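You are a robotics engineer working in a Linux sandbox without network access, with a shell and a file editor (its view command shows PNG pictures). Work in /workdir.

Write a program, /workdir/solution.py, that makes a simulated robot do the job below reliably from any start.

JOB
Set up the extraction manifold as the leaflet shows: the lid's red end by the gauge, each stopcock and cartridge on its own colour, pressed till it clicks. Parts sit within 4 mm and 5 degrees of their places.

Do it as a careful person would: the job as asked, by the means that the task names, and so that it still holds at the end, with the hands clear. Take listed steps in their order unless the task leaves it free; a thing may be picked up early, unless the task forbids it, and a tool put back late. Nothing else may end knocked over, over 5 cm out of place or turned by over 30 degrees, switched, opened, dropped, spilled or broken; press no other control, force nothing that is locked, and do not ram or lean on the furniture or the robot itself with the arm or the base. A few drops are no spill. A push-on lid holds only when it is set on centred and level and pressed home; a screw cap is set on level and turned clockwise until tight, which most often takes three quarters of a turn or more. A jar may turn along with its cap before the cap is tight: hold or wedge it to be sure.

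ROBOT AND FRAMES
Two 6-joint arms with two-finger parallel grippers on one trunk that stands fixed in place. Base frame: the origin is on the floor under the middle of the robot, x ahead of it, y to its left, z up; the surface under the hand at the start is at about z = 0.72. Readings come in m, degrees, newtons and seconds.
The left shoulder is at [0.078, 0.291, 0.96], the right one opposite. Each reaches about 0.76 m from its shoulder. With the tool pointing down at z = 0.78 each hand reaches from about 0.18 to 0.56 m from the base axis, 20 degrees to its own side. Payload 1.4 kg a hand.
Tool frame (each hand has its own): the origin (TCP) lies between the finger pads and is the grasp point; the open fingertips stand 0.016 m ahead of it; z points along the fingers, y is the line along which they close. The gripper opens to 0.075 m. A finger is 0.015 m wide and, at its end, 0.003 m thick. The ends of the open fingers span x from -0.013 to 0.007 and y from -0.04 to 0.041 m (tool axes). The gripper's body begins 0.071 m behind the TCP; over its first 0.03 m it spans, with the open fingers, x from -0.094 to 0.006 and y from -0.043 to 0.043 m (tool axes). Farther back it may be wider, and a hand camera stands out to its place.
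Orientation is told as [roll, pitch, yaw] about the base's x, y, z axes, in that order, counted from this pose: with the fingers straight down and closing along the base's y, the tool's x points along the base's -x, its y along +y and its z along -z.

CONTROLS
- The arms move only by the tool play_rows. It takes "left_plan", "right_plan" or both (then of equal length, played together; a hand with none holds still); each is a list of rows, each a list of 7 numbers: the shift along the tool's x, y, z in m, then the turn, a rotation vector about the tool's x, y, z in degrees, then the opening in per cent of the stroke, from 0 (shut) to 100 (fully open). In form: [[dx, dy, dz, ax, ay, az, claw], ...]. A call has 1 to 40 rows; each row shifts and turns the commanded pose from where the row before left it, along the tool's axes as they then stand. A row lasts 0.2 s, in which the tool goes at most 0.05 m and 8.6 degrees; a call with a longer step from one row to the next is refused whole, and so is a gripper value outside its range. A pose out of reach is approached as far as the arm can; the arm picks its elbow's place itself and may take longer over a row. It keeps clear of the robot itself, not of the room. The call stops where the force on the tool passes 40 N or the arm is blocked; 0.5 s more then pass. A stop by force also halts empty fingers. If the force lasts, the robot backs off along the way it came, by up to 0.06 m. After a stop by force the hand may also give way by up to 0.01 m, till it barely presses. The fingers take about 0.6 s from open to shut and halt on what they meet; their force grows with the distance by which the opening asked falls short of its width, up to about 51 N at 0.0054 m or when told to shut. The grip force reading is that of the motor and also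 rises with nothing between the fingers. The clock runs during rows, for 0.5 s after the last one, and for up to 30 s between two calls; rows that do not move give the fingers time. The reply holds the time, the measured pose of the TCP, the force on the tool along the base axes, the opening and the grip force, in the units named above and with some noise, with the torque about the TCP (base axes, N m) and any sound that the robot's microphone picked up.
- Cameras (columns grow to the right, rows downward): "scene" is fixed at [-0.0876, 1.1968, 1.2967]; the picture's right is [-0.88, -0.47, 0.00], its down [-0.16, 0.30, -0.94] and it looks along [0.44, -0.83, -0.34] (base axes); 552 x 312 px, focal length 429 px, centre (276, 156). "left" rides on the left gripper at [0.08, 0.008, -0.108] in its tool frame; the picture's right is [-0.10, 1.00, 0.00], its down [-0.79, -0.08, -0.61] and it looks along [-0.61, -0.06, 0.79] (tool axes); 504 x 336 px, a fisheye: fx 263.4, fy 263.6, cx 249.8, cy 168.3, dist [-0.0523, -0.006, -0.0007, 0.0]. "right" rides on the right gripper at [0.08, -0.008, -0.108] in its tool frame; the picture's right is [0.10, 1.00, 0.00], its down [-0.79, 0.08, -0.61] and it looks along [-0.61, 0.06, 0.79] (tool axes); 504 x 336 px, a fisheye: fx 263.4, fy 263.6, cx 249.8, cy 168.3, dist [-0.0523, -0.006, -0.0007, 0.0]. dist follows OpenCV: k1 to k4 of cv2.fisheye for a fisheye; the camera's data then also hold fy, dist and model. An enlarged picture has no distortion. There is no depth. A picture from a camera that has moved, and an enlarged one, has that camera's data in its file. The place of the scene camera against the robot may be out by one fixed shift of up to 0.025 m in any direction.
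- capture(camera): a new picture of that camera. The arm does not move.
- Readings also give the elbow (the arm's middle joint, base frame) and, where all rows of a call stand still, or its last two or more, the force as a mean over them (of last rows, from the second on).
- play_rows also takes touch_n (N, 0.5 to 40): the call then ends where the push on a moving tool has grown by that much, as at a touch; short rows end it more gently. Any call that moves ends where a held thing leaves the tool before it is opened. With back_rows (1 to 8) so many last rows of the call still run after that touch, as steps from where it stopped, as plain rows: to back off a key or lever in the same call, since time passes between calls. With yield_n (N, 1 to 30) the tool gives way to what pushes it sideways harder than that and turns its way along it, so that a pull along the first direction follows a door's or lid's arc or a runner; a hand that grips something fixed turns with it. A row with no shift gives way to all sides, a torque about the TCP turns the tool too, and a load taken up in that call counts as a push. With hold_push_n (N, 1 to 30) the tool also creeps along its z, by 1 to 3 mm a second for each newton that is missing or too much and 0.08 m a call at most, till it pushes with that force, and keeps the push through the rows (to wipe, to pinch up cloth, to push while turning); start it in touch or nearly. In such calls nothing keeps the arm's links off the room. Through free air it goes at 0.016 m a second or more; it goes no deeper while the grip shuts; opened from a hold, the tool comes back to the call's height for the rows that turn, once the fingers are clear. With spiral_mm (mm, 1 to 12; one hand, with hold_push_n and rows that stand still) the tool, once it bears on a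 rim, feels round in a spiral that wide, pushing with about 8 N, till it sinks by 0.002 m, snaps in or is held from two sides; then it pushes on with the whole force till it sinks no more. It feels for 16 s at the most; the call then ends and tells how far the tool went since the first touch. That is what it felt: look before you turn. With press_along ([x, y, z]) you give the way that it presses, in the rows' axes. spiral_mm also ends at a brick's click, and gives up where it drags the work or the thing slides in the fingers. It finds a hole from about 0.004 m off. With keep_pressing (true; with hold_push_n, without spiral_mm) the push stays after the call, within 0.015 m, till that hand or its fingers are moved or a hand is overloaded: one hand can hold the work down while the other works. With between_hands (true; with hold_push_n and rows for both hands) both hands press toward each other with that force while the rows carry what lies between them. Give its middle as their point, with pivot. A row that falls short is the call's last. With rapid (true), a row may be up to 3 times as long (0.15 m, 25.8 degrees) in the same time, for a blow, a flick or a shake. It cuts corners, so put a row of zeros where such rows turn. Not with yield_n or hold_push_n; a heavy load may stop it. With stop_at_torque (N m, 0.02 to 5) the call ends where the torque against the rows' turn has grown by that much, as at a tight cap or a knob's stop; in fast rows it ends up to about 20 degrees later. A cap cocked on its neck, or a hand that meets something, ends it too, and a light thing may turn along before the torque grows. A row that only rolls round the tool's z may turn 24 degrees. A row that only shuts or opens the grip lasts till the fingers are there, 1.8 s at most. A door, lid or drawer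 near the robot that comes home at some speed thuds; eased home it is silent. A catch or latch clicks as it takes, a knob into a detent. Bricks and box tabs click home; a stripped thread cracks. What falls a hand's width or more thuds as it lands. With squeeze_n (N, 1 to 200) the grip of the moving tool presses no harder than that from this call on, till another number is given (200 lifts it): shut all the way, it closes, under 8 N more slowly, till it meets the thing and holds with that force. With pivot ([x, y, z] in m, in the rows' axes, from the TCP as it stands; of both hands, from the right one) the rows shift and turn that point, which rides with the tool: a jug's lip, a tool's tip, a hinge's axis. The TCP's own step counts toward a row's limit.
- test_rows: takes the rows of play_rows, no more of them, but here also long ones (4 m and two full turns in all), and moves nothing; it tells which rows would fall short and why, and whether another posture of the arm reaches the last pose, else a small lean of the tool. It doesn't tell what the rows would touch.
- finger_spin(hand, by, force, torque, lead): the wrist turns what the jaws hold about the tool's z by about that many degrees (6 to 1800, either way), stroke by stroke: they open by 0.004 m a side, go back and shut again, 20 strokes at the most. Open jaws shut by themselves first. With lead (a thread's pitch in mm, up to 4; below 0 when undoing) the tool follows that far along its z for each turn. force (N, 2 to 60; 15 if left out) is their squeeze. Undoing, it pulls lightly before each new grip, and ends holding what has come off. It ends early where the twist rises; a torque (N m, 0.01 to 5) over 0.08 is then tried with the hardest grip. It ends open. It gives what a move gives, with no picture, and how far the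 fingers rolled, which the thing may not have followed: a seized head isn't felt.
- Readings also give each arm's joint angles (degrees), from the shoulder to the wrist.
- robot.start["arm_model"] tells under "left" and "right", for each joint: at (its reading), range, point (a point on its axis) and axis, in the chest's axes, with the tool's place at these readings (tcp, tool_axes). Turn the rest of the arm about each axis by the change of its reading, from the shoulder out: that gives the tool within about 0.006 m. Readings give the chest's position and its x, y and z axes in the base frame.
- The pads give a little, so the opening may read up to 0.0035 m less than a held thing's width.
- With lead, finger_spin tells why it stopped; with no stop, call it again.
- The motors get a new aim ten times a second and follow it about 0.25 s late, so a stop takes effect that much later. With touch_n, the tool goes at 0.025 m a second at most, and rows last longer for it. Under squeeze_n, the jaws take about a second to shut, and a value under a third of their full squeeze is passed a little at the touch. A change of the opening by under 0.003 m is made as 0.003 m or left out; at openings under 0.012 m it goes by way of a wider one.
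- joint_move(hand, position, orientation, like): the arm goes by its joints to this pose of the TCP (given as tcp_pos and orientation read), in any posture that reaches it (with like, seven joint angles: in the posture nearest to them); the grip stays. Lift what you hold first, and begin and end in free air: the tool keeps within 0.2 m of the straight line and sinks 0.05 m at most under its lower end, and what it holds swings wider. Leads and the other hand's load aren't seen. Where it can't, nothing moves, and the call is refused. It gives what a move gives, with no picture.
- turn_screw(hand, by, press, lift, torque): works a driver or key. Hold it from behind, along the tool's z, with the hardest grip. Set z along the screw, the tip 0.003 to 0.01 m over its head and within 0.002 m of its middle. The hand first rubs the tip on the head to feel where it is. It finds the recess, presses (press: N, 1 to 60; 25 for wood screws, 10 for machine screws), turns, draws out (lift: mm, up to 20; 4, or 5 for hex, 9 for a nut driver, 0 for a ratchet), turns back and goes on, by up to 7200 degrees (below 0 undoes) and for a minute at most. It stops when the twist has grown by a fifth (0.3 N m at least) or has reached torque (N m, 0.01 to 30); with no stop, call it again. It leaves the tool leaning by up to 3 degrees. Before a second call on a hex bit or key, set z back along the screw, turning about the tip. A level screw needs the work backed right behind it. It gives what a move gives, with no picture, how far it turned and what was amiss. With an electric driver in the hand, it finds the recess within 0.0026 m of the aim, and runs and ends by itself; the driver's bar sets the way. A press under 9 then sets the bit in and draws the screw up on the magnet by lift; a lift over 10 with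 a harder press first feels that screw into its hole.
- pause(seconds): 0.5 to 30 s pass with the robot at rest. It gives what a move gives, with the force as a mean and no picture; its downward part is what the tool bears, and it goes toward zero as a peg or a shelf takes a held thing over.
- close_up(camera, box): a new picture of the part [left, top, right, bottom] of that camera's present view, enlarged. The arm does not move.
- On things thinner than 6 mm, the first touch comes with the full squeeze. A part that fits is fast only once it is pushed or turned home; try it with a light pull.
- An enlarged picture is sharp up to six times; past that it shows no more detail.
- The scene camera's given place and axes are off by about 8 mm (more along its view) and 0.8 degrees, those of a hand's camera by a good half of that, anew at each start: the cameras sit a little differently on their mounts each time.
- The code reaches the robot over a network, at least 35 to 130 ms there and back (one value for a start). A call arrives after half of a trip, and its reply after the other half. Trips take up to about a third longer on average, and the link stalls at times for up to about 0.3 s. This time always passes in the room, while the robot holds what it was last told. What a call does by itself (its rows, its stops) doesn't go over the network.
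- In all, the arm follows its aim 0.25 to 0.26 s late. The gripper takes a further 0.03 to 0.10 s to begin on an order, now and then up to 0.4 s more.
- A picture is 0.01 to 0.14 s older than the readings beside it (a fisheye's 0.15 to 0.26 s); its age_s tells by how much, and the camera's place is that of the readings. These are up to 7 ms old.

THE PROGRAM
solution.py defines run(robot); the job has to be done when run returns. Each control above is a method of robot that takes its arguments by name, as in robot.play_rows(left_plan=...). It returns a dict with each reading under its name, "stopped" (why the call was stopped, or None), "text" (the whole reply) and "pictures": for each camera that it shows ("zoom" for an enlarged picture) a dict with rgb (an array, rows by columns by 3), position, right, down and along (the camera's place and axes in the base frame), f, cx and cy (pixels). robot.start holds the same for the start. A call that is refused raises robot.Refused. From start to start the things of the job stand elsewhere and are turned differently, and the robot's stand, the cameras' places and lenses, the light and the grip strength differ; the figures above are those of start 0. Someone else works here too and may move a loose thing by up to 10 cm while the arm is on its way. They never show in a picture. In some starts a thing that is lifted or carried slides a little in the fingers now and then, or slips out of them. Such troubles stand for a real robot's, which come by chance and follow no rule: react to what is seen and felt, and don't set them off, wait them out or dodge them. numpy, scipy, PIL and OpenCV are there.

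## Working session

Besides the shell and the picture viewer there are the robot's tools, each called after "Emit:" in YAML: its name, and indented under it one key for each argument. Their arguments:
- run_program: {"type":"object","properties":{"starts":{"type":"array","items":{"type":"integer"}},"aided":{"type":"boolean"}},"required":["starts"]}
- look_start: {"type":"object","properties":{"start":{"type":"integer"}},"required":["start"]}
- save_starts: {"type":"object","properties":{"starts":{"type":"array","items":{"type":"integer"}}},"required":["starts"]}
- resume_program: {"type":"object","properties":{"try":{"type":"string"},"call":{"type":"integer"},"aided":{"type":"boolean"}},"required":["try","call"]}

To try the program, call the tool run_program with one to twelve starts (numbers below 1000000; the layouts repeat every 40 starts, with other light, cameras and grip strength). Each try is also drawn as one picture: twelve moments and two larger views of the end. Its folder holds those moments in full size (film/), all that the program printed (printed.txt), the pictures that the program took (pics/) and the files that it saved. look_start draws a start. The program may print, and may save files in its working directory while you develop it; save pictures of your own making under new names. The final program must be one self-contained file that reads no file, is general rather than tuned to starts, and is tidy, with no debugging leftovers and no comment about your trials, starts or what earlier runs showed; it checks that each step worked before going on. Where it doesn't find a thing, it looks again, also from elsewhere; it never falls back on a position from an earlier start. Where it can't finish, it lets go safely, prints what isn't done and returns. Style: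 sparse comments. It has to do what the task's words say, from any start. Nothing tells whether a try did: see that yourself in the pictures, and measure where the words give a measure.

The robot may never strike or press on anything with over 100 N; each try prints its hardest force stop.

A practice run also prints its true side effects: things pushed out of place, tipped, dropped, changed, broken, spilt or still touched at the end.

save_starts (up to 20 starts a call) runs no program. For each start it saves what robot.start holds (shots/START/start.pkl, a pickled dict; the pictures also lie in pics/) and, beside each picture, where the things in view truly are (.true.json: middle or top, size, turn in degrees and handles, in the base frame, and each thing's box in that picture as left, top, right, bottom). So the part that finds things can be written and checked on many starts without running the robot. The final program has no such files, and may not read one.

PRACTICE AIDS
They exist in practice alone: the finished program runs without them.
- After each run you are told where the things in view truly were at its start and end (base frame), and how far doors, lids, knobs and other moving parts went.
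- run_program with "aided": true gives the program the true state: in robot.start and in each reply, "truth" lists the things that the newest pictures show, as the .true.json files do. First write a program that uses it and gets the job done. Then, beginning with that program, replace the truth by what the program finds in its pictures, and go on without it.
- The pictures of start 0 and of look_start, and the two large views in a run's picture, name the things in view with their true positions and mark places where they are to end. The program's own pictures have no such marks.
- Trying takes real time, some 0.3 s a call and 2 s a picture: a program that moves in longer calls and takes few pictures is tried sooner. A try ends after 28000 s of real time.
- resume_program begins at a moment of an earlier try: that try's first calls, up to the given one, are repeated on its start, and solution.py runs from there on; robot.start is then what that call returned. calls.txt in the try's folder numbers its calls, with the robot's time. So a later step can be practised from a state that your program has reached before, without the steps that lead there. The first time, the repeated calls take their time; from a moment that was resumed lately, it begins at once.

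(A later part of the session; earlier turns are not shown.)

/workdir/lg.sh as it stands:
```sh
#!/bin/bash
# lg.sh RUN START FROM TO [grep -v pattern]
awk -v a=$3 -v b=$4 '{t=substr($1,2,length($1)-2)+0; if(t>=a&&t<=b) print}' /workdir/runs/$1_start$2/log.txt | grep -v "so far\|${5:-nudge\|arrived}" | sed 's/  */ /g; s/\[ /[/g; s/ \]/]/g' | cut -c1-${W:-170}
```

```bash
cd /workdir; ./lg.sh 019 14 40 330 'nudge|arrived|anchored|watch|aimed|travel|spot' | cut -c1-130 | head -24; ls runs/019_start6/f01[0-4]*
```

```text
[55] arrived [0. -0.33 1.17 -0.61 -0.2 -0.31]
[55] fit1 spot carrier q0.75 [-0.58 1.32 -0.67] [0.07 0.02 0.21]
[56] fit2 spot carrier q0.75 0.76/296 0.76/253 [-0.05 -0.62 -0.69] [0.07 0.06 -0.05]
[56] nudge [1.6 -1.1] [0.24 -0.47 -0.] by [0. 0. 0. -0.31 -0.42 0.]
[58] nudge [0.73 0.97] [0.87 -0.05 -0.06] by [0. 0. 0. -0.2 0.28 0.]
[59] nudge [-1.62 0.11] [0.74 0.55 -0.2] by [0. 0. 0. 0.36 0.16 0.]
[60] aimed 3 [-0.93 -0.56] [0.37 0.47 -0.28]
[61] nudge [1.63 -0.06] [0.63 -0.39 -0.21] by [0. 0. 0. -0.39 -0.11 -0.19]
[62] aimed 1 [1.04 0.5] [0.7 -0.27 0.01]
[65] shut 0.0316 [-1.07 -0. -0.34] -0.9298
[67] fit3 hold carrier q0.71 [-0.09 -0.47 0.47] [-0.1 -0.02 0.32]
[67] seat 0.162 None -30 0
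[67] travel left 26 [-2.11 55.92 61.31 53.71 85.2 -32.11]
[73] arrived [-0.28 0.15 0.27 -0.1 -0.25 0.01]
[76] lowered [1.23 3.08 -1.38]
[80] leg left 10.99 tilt 10 [-3.63 0. 71.71] w0.032 to None [0.54 0.33 0.72]
[80] travel left 3 [-2.6 55.26 55.94 61.45 84.71 -32.21]
[82] arrived [0.09 0.07 0.07 0.01 -0.34 -0.01]
[82] fit4 spot carrier q0.85 [0.95 0.4 -0.6] [0.01 0.01 -0.5]
[84] fit5 spot carrier q0.84 0.86/268 0.84/245 [1.12 0.2 -0.58] [-0.01 -0.15 0.1]
[84] nudge [3.54 0.61] [-0.03 -0.66 0.41] by [0. 0. 0. -0.84 0.21 0.37]
[85] aimed 1 [0.31 -0.89] [-0.52 0.04 0.17]
[86] nudge [1.91 -0.43] [-0.36 -0.78 -0.02] by [0. 0. 0. -0.43 -0.18 0.]
[87] aimed 1 [1.02 -0.39] [-0.38 -0.25 -0.02]
runs/019_start6/f010_search0.jpg
runs/019_start6/f010_search1.jpg
runs/019_start6/f010_search2.jpg
runs/019_start6/f011_search0.jpg
runs/019_start6/f011_search1.jpg
runs/019_start6/f011_search2.jpg
runs/019_start6/f012_spot0.jpg
runs/019_start6/f013_search0.jpg
runs/019_start6/f013_search1.jpg
runs/019_start6/f013_search2.jpg
runs/019_start6/f014_search0.jpg
runs/019_start6/f014_search1.jpg
runs/019_start6/f014_search2.jpg
```

```bash
cd /workdir && wc -l src/* && cat src/75_hands.py
```

```text
   211 src/10_base.py
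   288 src/20_arm.py
   220 src/30_view.py
   147 src/35_shapes.py
    49 src/36_models.py
   257 src/40_fit.py
   172 src/50_find.py
   172 src/60_space.py
   165 src/62_grips.py
   123 src/64_routes.py
   135 src/70_bench.py
   267 src/72_eyes.py
   297 src/75_hands.py
   162 src/80_job.py
   138 src/90_dev.py
  2803 total
# ---------------------------------------------------------------- picking and putting

HOVER = 0.014
# How far off a thing's lower end may be and still go in.
PLAY = {"vial": 0.0014, "stopcock": 0.001, "cartridge": 0.002}
PECKS = [np.zeros(3)] * 2 + [radius * heading(angle * DEG) for radius, angles in ((1.3, (0, 180, 60, 240, 120, 300)), (2.5, (30, 210, 90, 270)))
                             for angle in angles]
# How a thing is tilted into the tank: roll, pitch, distance from the walls, push, and how deep it is then sunk.
TILTING = {"carrier": (8 * DEG, 3 * DEG, 0.008, 3.5, 0.016), "lid": (5 * DEG, 3 * DEG, 0.006, 5, 0.009)}


def overtop(thing, tool):
    """How far the thing stands above the fingertips."""
    return max(thing.corners[:, 2].max() - apply(tool, TIP_CORNERS)[:, 2].min(), 0)


def hover_over(arm, thing, tool):
    above, slack = reachable(arm, shifted(tool, (overtop(thing, tool) + np.array([[0.035], [0.025], [0.015], [0.005]])) * EZ))
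    return above[np.argmax(slack > -2 * DEG)]


class Hands(Eyes):
    def best_gap(self, arm, thing, tool, width):
        """The opening that leaves the fingers most room on both their sides."""
        gaps = opening(thing.kind, width, thing.upright) + np.arange(0, 0.013, 0.002)
        room = self.space(thing).clearance(*arm_spheres(arm, np.tile(arm.ik(tool)[0], (len(gaps), 1)), gaps))
        return gaps[np.minimum(room, (gaps - gaps[0]) / 2 + 0.001).argmax()]

    # -- picking

    def look_at(self, arm, thing, leg, earlier=()):
        """Spots the thing; a round one that turns out to be rolled is still taken from the same side."""
        before, view = thing.pose, self.spot(arm, thing, earlier)
        spin = spin_between(before, thing.pose) if thing.kind in LYING else 0
        leg.grasp = flat(0, 0, 0, -spin) @ leg.grasp
        return view, abs(spin)

    def approach(self, thing, plan):
        """Brings a hand over the thing for the grip that plan() gives, and has it look from there."""
        view = None
        for count in range(4):
            leg, spin = plan(), 0
            arm, goal = leg.arm, thing.pose @ leg.grasp
            note_leg(leg)
            hover = hover_over(arm, thing, goal)
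            fresh = view and view.arm is arm and span(arm.q, hover) < 0.08
            if not fresh:
                self.forget_corrections()
            self.travel(arm, hover, self.best_gap(arm, thing, goal, leg.width))
            if not fresh:
                view, spin = self.look_at(arm, thing, leg)
            change = twist_of(thing.pose @ leg.grasp @ inv(goal), goal[:3, 3])
            if norm(change[:3]) < 0.005 and norm(change[3:]) < 8 * DEG and (count or spin < 15 * DEG):
                return leg, view
        raise Failed(f"the {thing} keeps moving")

    def pick(self, thing, plan):
        leg, view = self.approach(thing, plan)
        arm, goal = leg.arm, thing.pose @ leg.grasp
        arm.glide(shifted(goal, (overtop(thing, goal) + 0.005) * EZ))
        self.look_at(arm, thing, leg, [view])
        goal = thing.pose @ leg.grasp
        height = apply(goal, PADS)[2]
        arm.take_aim(shifted(goal, (apply(arm.tool, PADS)[2] - height) * EZ), PADS, 0.0012, 2 * DEG, 3)
        arm.rise(height + 0.003 - apply(arm.tool, PADS)[2], 0.006)
        arm.take_aim(goal, PADS, 0.0015, 2.5 * DEG, 2)
        if thing.upright:
            arm.dip(PADS, height)
            arm.settle(PADS, height)
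        else:
            arm.dip(PADS, height - apply(goal, TIP_CORNERS)[:, 2].min() + thing.corners[:, 2].min() - 0.0025)
        if apply(arm.tool, PADS)[2] > height + 0.009:
            for rack in (t for t in self.others(thing) if "rack" in t.kind):
                rack.lost = Space([rack.hull]).clearance(apply(arm.tool, PADS)[None, None], np.zeros(1), 0.06)[0] < 0.05
            raise Failed("the fingers landed on something")
        # The pads square the thing up, but leave it as it lay along them.
        miss = twist_of(inv(arm.tool) @ goal, PADS) * (1, 0, 1, 0, 1, 0)
        arm.width, arm.clicked = leg.width, False
        arm.grip(0, 6)
        note("shut", arm.gap, 1000 * miss[:3], miss[4] / DEG)
        if arm.emptied or arm.gap > leg.width + 0.003:
            raise Failed(f"the fingers did not close on the {thing}")
        lift, thing.host, thing.depth, thing.fast = thing.depth + 0.02, None, 0.0, False
        arm.hold(thing, arm.tool @ motion(miss, PADS) @ inv(leg.grasp))
        arm.weight = WEIGHT.get(thing.kind, 0.0)
        arm.rise(lift + 0.003 * arm.weight)
        self.check_hold(arm)
        return leg

    # -- putting

    def best_seat(self, arm, stations):
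        """The station, turned if it may be, that suits the grip best."""
        thing, space, least, chosen = arm.held, self.space(arm.held), np.inf, None
        for station in sorted(stations, key=lambda s: np.min(s.cost)):
            if np.min(station.cost) < least:
                spins = SPINS if thing.kind in LYING and station.free_turn else SPINS[:1]
                grips = Grips(arm.grasp[None], np.array([arm.width]), 0, spins)
                costs = station.cost + visit_costs(arm, thing.kind, grips, station, space, 0.3, 1)[0]
                if costs.min() < least:
                    least, chosen = costs.min(), replace(station, local=station.local @ spins[costs.argmin()])
        if not chosen:
            raise Failed(f"the {thing} can't be set down with this grip")
        note("seat", least, chosen.host, yaw_of(chosen.local) / DEG, chosen.drop)
        return chosen

    def post_helper(self, arm, station):
        """The other hand looks at the opening from the side."""
        aside = unit(arm.tool[:3, 1] * (1, 1, 0))
        return self.watch([arm.other], station.mouth + 0.004 * EZ,
                          lambda way: abs(unit(way * (1, 1, 0)) @ aside) - 1.5 * norm(way) - 1.5 * abs(unit(way)[:, 2] - 0.55))

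    def put(self, arm, stations):
        thing, helper = arm.held, None
        self.forget_corrections()

        def hover():
            return arm.above(arm.tool_for(station, station.depth), arm.tip, HOVER + 0.002 * arm.weight)

        for _ in range(3):
            station = self.best_seat(arm, stations)
            self.travel(arm, hover())
            if station.depth:
                helper = self.post_helper(arm, station)
                self.sight(arm, helper, thing, station)
            if span(arm.q, hover()) < 0.025:
                break
        if station.depth:
            (self.tilt_in if thing.kind in TILTING else self.enter)(arm, helper, station)
        self.lower(arm, station)
        if station.clicks and not arm.clicked:
            self.click(arm, station)
        self.release(arm, station)
        if station.depth and not thing.fast:
            self.check_seat(arm, helper, thing, station)

    def enter(self, arm, helper, station):
        """Dips the held thing's end into its opening; where it lands on the rim, looks and aims anew."""
        thing, play = arm.held, PLAY[arm.held.kind]
        for count, peck in enumerate(PECKS):
            if count:
                for height in 0.01, 0.014:
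                    if (thing.at() - station.mouth)[2] < 0.005:
                        arm.dip(arm.tip, station.mouth[2] + height)
                self.sight(arm, helper, thing, station)
            goal = shifted(arm.tool_for(station, station.depth), play * peck)
            if arm.take_aim(goal, arm.tip, 0.4 * play, 1.3 * DEG) > 2.5 * play:
                self.sight(arm, helper, thing, station)
                arm.take_aim(shifted(arm.tool_for(station, station.depth), play * peck), arm.tip, 0.4 * play, 1.3 * DEG)
            arm.dip(arm.tip, station.mouth[2] - 0.0045)
            note("dipped", 1000 * (thing.at() - station.mouth))
            deeper = shifted(arm.tool, max(station.mouth[2] - 0.011 - thing.at()[2], -0.008) * EZ)
            arm.press(deeper, -(5 if thing.kind in PARTS else 0.5) * EZ, arm.tip)
            miss = thing.at() - station.mouth
            note("PECK", thing.kind, station.host.kind, count, 1000 * miss)
            if arm.clicked or miss[2] < -0.004 and norm(miss[:2]) < 0.006:
                return
        raise Failed(f"the {thing} did not go in")

    def feel_rim(self, arm, station):
        """Rests the lid askew on the tank to learn how high the rim is."""
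        askew = max((turned(arm.tool_for(station, station.depth), yaw * DEG * EZ, station.mouth) for yaw in (-9, 9)),
                    key=lambda T: arm.ik(T)[1])
        arm.glide(shifted(askew, 0.008 * EZ), 0.005)
        arm.press(askew, -7 * EZ, arm.tip, 5)
        note("rim", 1000 * (arm.held.at() - station.mouth))
        arm.correct(np.clip((station.mouth - arm.held.at())[2], -0.006, 0.006) * EZ)
        arm.rise(0.01, 0.005)

    def lid_is_in(self, arm, station, corner):
        """A lid that is in lies low, and can't be slid away from the corner."""
        lid, frame, goal = arm.held, station.pose[:3, :3], arm.tool_for(station, 0)
        arm.press(goal, frame @ (corner * (3, 2.5, -3)), arm.tip)
        before = lid.at()
        arm.press(goal, frame @ (corner * (-4, -3.5, -2)), arm.tip, 4)
        slid = abs((lid.at() - before) @ frame)[:2]
        arm.press(goal, -7 * EZ, arm.tip)
        before = lid.at()
        self.check_hold(arm)
        note("LIDTEST", 1000 * slid, 1000 * (before - station.pose[:3, 3]) @ frame, 1000 * (lid.at() - station.pose[:3, 3]) @ frame, rotvec(frame.T @ lid.pose[:3, :3]) / DEG)
        return lid.at()[2] - station.pose[2, 3] + 0.25 * slid.max() < 0.0052

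    def tilt_in(self, arm, helper, station):
        """Sets one corner of the held thing into the tank, slides it against the walls there and levels it."""
        thing = arm.held
        roll, pitch, off, push, sink = TILTING[thing.kind]
        stages = [((-off, -off, 0), (roll, pitch), (0, 0, -2)),
                  ((0, -off, 0), (roll, pitch), (push, 0, -2)),
                  ((0, -off, -sink / 3), (roll, 0), (0.7 * push, 0, -2)),
                  ((0, 0, -sink / 3), (roll, 0), (0.4 * push, 0.85 * push, -2)),
                  ((0, 0, -sink), (0, 0), (0.3 * push, 0.4 * push, -4))]

        def tool(corner, shift, tilt):
            frame, level = station.pose[:3, :3], arm.tool_for(station, station.depth)
            return shifted(turned(level, frame @ (-corner[1] * tilt[0], corner[0] * tilt[1], 0), station.mouth), frame @ (corner * shift))

        def ease(corner):
            slack = reachable(arm, np.array([tool(corner, shift, tilt) for shift, tilt, _ in stages]))[1]
            return min(slack.min(), 3 * DEG) + DEG * CHANCE.random()

        for count, corner in enumerate(sorted(np.array(list(product((1, -1), (1, -1), [1]))), key=ease)[:0:-1]):
            if count:
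                arm.rise(station.mouth[2] + 0.02 - thing.at()[2], 0.005)
                arm.glide(arm.tool_for(station, station.depth + 0.02), 0.005)
                self.sight(arm, helper, thing, station)
            if thing.kind == "lid":
                self.feel_rim(arm, station)
            first = tool(corner, *stages[0][:2])
            arm.glide(shifted(first, 0.02 * EZ), 0.005)
            arm.take_aim(first, arm.tip, 0.0015, 0.8 * DEG, 3)
            arm.dip(arm.tip, station.mouth[2] + 0.002)
            for shift, tilt, force in stages:
                arm.press(tool(corner, shift, tilt), station.pose[:3, :3] @ (corner * force), arm.tip, 4)
                note("tilting", corner[:2], *twist_of(inv(station.pose) @ shifted(thing.pose, -station.depth * EZ), np.zeros(3)).reshape(2, 3) * [[1000], [1 / DEG]])
            if thing.kind == "carrier":
                self.check_hold(arm)
            if self.lid_is_in(arm, station, corner) if thing.kind == "lid" else thing.corners[::2, 2].max() < station.mouth[2] - 0.006:
                return
        raise Failed(f"the {thing} did not go in")

    def lower(self, arm, station):
        """Lowers the held thing till it rests."""
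        thing = arm.held
        for peck in PECKS[1:8]:
            lean = cross(peck, EZ) * 1.7 * DEG
            goal = turned(arm.tool_for(station, 0), lean, station.pose[:3, 3] + 0.05 * EZ)
            if thing.at()[2] - station.pose[2, 3] > 0.004:
                arm.glide(goal, 0.007, False)
            if station.drop or station.clicks:
                return
            arm.press(goal, -(3 + arm.weight) * EZ, arm.tip, 2)
            note("lowered", 1000 * (thing.at() - station.pose[:3, 3]))
            if thing.at()[2] - station.pose[2, 3] < 0.005 or not station.depth:
                return
            arm.rise(0.009)
        raise Failed(f"the {thing} did not go right down")

    def click(self, arm, station):
        """Presses ever harder till the thing clicks."""
        with suppress(Failed):
            for force in 8, 14, 18, 23, 28:
                stopped = arm.press(arm.tool_for(station, 0), -force * EZ, arm.tip)
                miss = arm.held.at() - station.pose[:3, 3]
                note("press", force, hardest_push(arm, arm.q), 1000 * miss, stopped)
                if arm.clicked or "force" in (stopped or "") or norm(miss[:2]) > 0.008 or miss[2] < -0.012:
                    break
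        if not arm.clicked:
            raise Failed(f"the {arm.held} did not click")

    def release(self, arm, station):
        thing, arm.held, arm.weight = arm.held, None, 0.0
        slip = (thing.kind in SIGNS) * (thing.at() - station.seat[:3, 3]) * (1, 1, 0)
        thing.pose, thing.fast = shifted(station.seat, slip), arm.clicked
        thing.host, thing.depth = station.host, station.depth + station.drop
        if not station.drop:
            arm.press(shifted(arm.tool_for(station, 0), slip), np.zeros(3), arm.tip, 2)
        arm.grip(self.best_gap(arm, thing, arm.tool, arm.width), 4)
        arm.rise(overtop(thing, arm.tool) + 0.012)

    def check_seat(self, arm, helper, thing, station):
        place = self.sight(arm, helper, thing, station)
        if place is None:
            thing.host = thing.host if thing.kind in WEIGHT else None
            raise Missing(thing)
        miss = twist_of(inv(thing.pose) @ place, np.zeros(3))
        note("SEATED", thing, 1000 * miss[:3], miss[3:] / DEG)
        if thing.kind in LYING and station.holds(replace(thing, pose=place)):
            place = thing.pose @ flat(0, 0, 0, spin_between(thing.pose, place))
        thing.pose = place

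    def shove(self, thing):
        """Pushes or pulls a thing that can't be gripped to a better place, with the shut fingertips."""
        arm, start, way, length = plan_shove(thing, self.arms, self.space(thing))
        self.forget_corrections()
        self.travel(arm, hover_over(arm, thing, start))
        before, weight = thing.centre, WEIGHT.get(thing.kind, 0)
        self.spot(arm, thing)
        if norm(thing.centre - before) < 0.008:
            start = shifted(start, thing.centre - before)
            arm.grip(0, 4)
            arm.glide(shifted(start, (overtop(thing, start) + 0.005) * EZ))
            arm.glide(start, 0.005, False)
            arm.press(start, -weight * EZ, PADS)
            arm.press(shifted(start, length * way), weight * (0.7 * way - EZ), PADS, 12)
            note("shoved", way, length, 1000 * (arm.tool - start)[:3, 3])
            self.relocate(thing, shifted(thing.pose, (arm.tool - start)[:3, 3] * (1, 1, 0)))
            arm.rise(overtop(thing, arm.tool) + 0.02)
            thing.lost = True

    def recover(self):
        """After a mishap, empty hands open and all hands back away."""
        for arm in self.arms:
            if arm.held and arm.emptied:
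                arm.held.lost, arm.held, arm.weight = True, None, 0.0
            if not arm.held and not arm.claw:
                arm.grip(max(arm.gap, arm.width) + 0.008, 4)
            self.withdraw(arm)
```

```bash
cd /workdir && cat src/80_job.py && cat exp/f.py exp/w.py
```

```text
# ---------------------------------------------------------------- the job

STEPS = ("carrier", "vial", "lid", "stopcock", "cartridge")
FLOOR = 0.009


class Job(Hands):
    def need(self, kind, colour=UNKNOWN):
        """The thing as it is known; one that hasn't been seen yet counts as lost."""
        if not self.the(kind, colour):
            self.things.append(Thing(kind, flat(0.45, 0, TABLE, 0), colour, lost=True))
        return self.the(kind, colour)

    def found(self, kind):
        if self.need(kind).lost:
            self.search(self.the(kind))
        return self.the(kind)

    def vacant(self, stations, thing):
        return [s for s in stations if all(norm(t.at() - s.pose[:3, 3]) > 0.012 for t in self.others(thing) if t.kind in LYING)]

    def port(self, colour):
        return Station(self.the("lid"), flat(row(0.035)[colour], 0, 0.023, 0), 0.009, 1)

    def stops(self, thing):
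        """Handy places to set the thing down for a new grip: its rack's holes, its port, or across the tank's rim."""
        rack = self.the(thing.kind + " rack")
        if thing.kind == "lid":
            return [Station(self.the("tank"), flat(x, 0, 0.118, yaw * DEG), 0, 0.5)
                    for x in (-0.05, 0, 0.05) for yaw in range(0, 360, 15) if 25 < yaw % 180 < 155]
        holes = [Station(rack, flat(x, 0, SEAT[thing.kind], 0), SUNK[thing.kind], 1) for x in row(0.04) if rack and not rack.lost]
        return self.vacant(holes, thing) + ([self.port(thing.colour)] if thing.kind == "stopcock" else [])

    def spots(self, thing):
        return self.stops(thing) + free_spots(thing, self.space(thing), 36)

    def refuges(self, thing, cost=0.0):
        """Where to leave a thing that can't go to its goal; at worst on its end, to fall over."""
        spots = [replace(s, cost=s.cost + cost) for s in self.spots(thing)]
        return spots + [Station(None, pose(None, s.pose[:3, 3]), 0, cost + 30) for s in spots if not s.upright]

    def plan(self, thing, goals, whim, limit):
        legs = []
        for relays in self.stops, self.spots:
            if not legs or legs[0].cost > 10 + whim:
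                legs += filter(None, [route(thing, goals, lambda: relays(thing), self.arms, self.space(thing), whim, limit)])
        if not legs:
            raise Stuck(f"the {thing} can't be reached")
        return legs[-1]

    def holder(self, thing):
        return next((arm for arm in self.arms if arm.held is thing), None)

    def carry(self, thing, goals, mishaps, limit):
        """One leg of the thing's way. After a mishap with the thing in hand, it is tried again or set down in turn."""
        aims, cost = goals if mishaps % 2 else [], 10
        if not self.holder(thing):
            leg = self.pick(thing, lambda: self.plan(thing, goals, 0.6 * mishaps, limit))
            aims, cost = goals if leg.station in goals else [leg.station], leg.cost + 6
        self.put(self.holder(thing), aims + self.refuges(thing, cost))

    def catch_up(self, thing, goals):
        """Finds the thing again, and whatever else has to be known to move it."""
        for host in [t for t in self.things if t.lost and t.kind in SIGNS and t is not thing]:
            with suppress(Stuck):
                self.search(host)
            for t in self.stack(host):
                t.lost = False
        if thing.lost:
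            self.search(thing, goals + self.stops(thing))

    def move(self, thing, shoves, limit):
        """Takes the thing to its place, in as many legs as it takes; tells whether it got there.

        Where all its grips cost more than the limit it is shoved first, so many times at most."""
        note("==", thing, shoves, limit)
        goals, mishaps, troubled, stuck = self.goals(thing), 0, False, False
        for _ in range(10 + 2 * shoves):
            try:
                if troubled:
                    self.recover()
                troubled = False
                self.catch_up(thing, goals)
                if any(goal.holds(thing) for goal in goals):
                    note_checkpoint(self, thing)
                    return True
                if stuck:
                    self.shove(thing)
                    shoves, stuck = shoves - 1, False
                else:
                    self.carry(thing, goals, mishaps, limit)
            except Stuck as trouble:
                note("STUCK", trouble)
                if stuck or not shoves or thing.lost:
                    break
                stuck = True
            except (Failed, self.robot.Refused) as trouble:
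                note("TROUBLE", trouble, thing.centre)
                mishaps, troubled, stuck = mishaps + 1, True, False
        self.let_go()
        return any(goal.holds(thing) for goal in goals)

    def let_go(self):
        """Sets down whatever is still held; at worst right where it is."""
        for last in False, False, True:
            with suppress(Failed, self.robot.Refused):
                self.recover()
                for arm in self.arms:
                    if arm.held and last:
                        thing, arm.held = arm.held, None
                        arm.rise(TABLE + 0.002 - thing.corners[:, 2].min())
                        thing.lost, arm.weight = True, 0.0
                        self.recover()
                    elif arm.held:
                        self.put(arm, self.refuges(arm.held))

    # -- the leaflet's steps

    def goals(self, thing):
        if thing.kind == "carrier":
            return [Station(self.found("tank"), flat(0, 0, FLOOR + drop, yaw), 0.118 - FLOOR - drop, 100 * drop, drop=drop)
                    for drop in (0, 0.01, 0.02, 0.03) for yaw in (0, math.pi)]
        if thing.kind == "vial":
            return self.vacant([Station(self.the("carrier"), flat(x, 0, 0.004, 0), 0.063) for x in row(0.035)], thing)[:2]
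        if thing.kind == "lid":
            return [Station(self.the("tank"), flat(0, 0, 0.109, 0), 0.009)]
        if thing.kind == "stopcock":
            port = replace(self.port(thing.colour), cost=0, clicks=True)
            return [replace(port, free_turn=False), replace(port, cost=12)]
        return [Station(self.the("stopcock", thing.colour), flat(0, 0, 0.032, 0), 0.009, clicks=True)]

    def members(self, kind):
        if kind == "vial":
            self.found("vial rack")
            return [t for t in self.things if t.kind == "vial"]
        return [self.need(kind, colour) for colour in (range(6) if kind in PARTS else [UNKNOWN])]

    def place(self, things):
        """Brings all these things to their places, the easy ones first."""
        for shoves, daring in (0, 1), (0, 1), (4, 1.3), (3, 99):
            things = [t for t in things if not self.move(t, shoves, daring * (6 if t.kind in LYING else 2.6))]
        if things:
            raise Failed("not in place: " + ", ".join(map(str, things)))

    def park(self):
        self.let_go()
        for arm in self.arms:
            with suppress(Failed, self.robot.Refused):
                self.travel(arm, RETREATS[1], STROKE)


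def run(robot):
    job, steps = Job(robot), list(STEPS)
    try:
        job.survey()
        while steps:
            job.place(job.members(steps[0]))
            steps.pop(0)
        print("The manifold is set up.")
    except (Failed, robot.Refused) as trouble:
        print(f"Stopped ({trouble}). Steps not done: {', '.join(steps)}.")
    job.park()
plain_tilt = Job.tilt_in


def tilt_test(job, arm, helper, station):
    thing = arm.held
    def out():
        arm.rise(station.mouth[2] + 0.02 - thing.at()[2], 0.005)
        arm.glide(arm.tool_for(station, station.depth + 0.02), 0.005)
        job.sight(arm, helper, thing, station)
    plain_tilt(job, arm, helper, station)
    note("WENT IN", thing)
    if thing.kind == "lid" and not DEV.get('did'):
        DEV['did'] = 1
        frame = station.pose[:3, :3]
        for off in (-0.008, 0, 0), (0, -0.008, 0):
            at = lid_at = arm.tool_for(station, 0)
            out()
            job.feel_rim(arm, station)
            arm.glide(shifted(arm.tool_for(station, 0.016), frame @ off), 0.005)
            arm.take_aim(shifted(arm.tool_for(station, 0.009), frame @ off), arm.tip, 0.0015, 0.8 * DEG, 3)
            arm.press(shifted(arm.tool_for(station, 0), frame @ off), -4 * EZ, arm.tip, 4)
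            note("OFFSET", off)
            fake = replace(station, local=shifted(station.local, np.array(off)))
            press = arm.press
            calls = []
            def once(*a, **k):
                calls.append(1)
                return press(*a, **k) if len(calls) > 1 else None
            arm.press = once
            job.lid_is_in(arm, fake, np.ones(3))
            del arm.press
    out()
    plain_tilt(job, arm, helper, station)
    note("WENT IN", thing)


Job.tilt_in = tilt_test


def run(robot):
    DEV['limit'] = 620
    def steps(job):
        for kind in "carrier", "lid":
            job.place(job.members(kind))
        job.park()
        print("DONE", round(DEV['t']))
    dev_run(robot, steps)
whole_run = run
plain_move = Job.move


def capped_move(job, thing, shoves, limit):
    DEV['limit'] = min(DEV['t'] + (420 if thing.kind in SIGNS else 300), 2000)
    try:
        return plain_move(job, thing, shoves, limit)
    except TimeoutError:
        print("CAP", thing, round(DEV['t']))
        note("CAP", thing)
        if DEV['t'] > 2000 or thing.kind in SIGNS:
            raise
        DEV['limit'] = DEV['t'] + 100
        job.let_go()
        return True
    finally:
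        DEV['limit'] = 2100


Job.move = capped_move


def run(robot):
    def steps(job):
        for kind in STEPS:
            try:
                job.place([t for t in job.members(kind) if not t.fast and (kind != "cartridge" or job.the("stopcock", t.colour).fast)])
            except Failed as e:
                print("FAILED", e)
                if kind in SIGNS:
                    break
        job.park()
        print("DONE", round(DEV['t']))
    dev_run(robot, steps)
```

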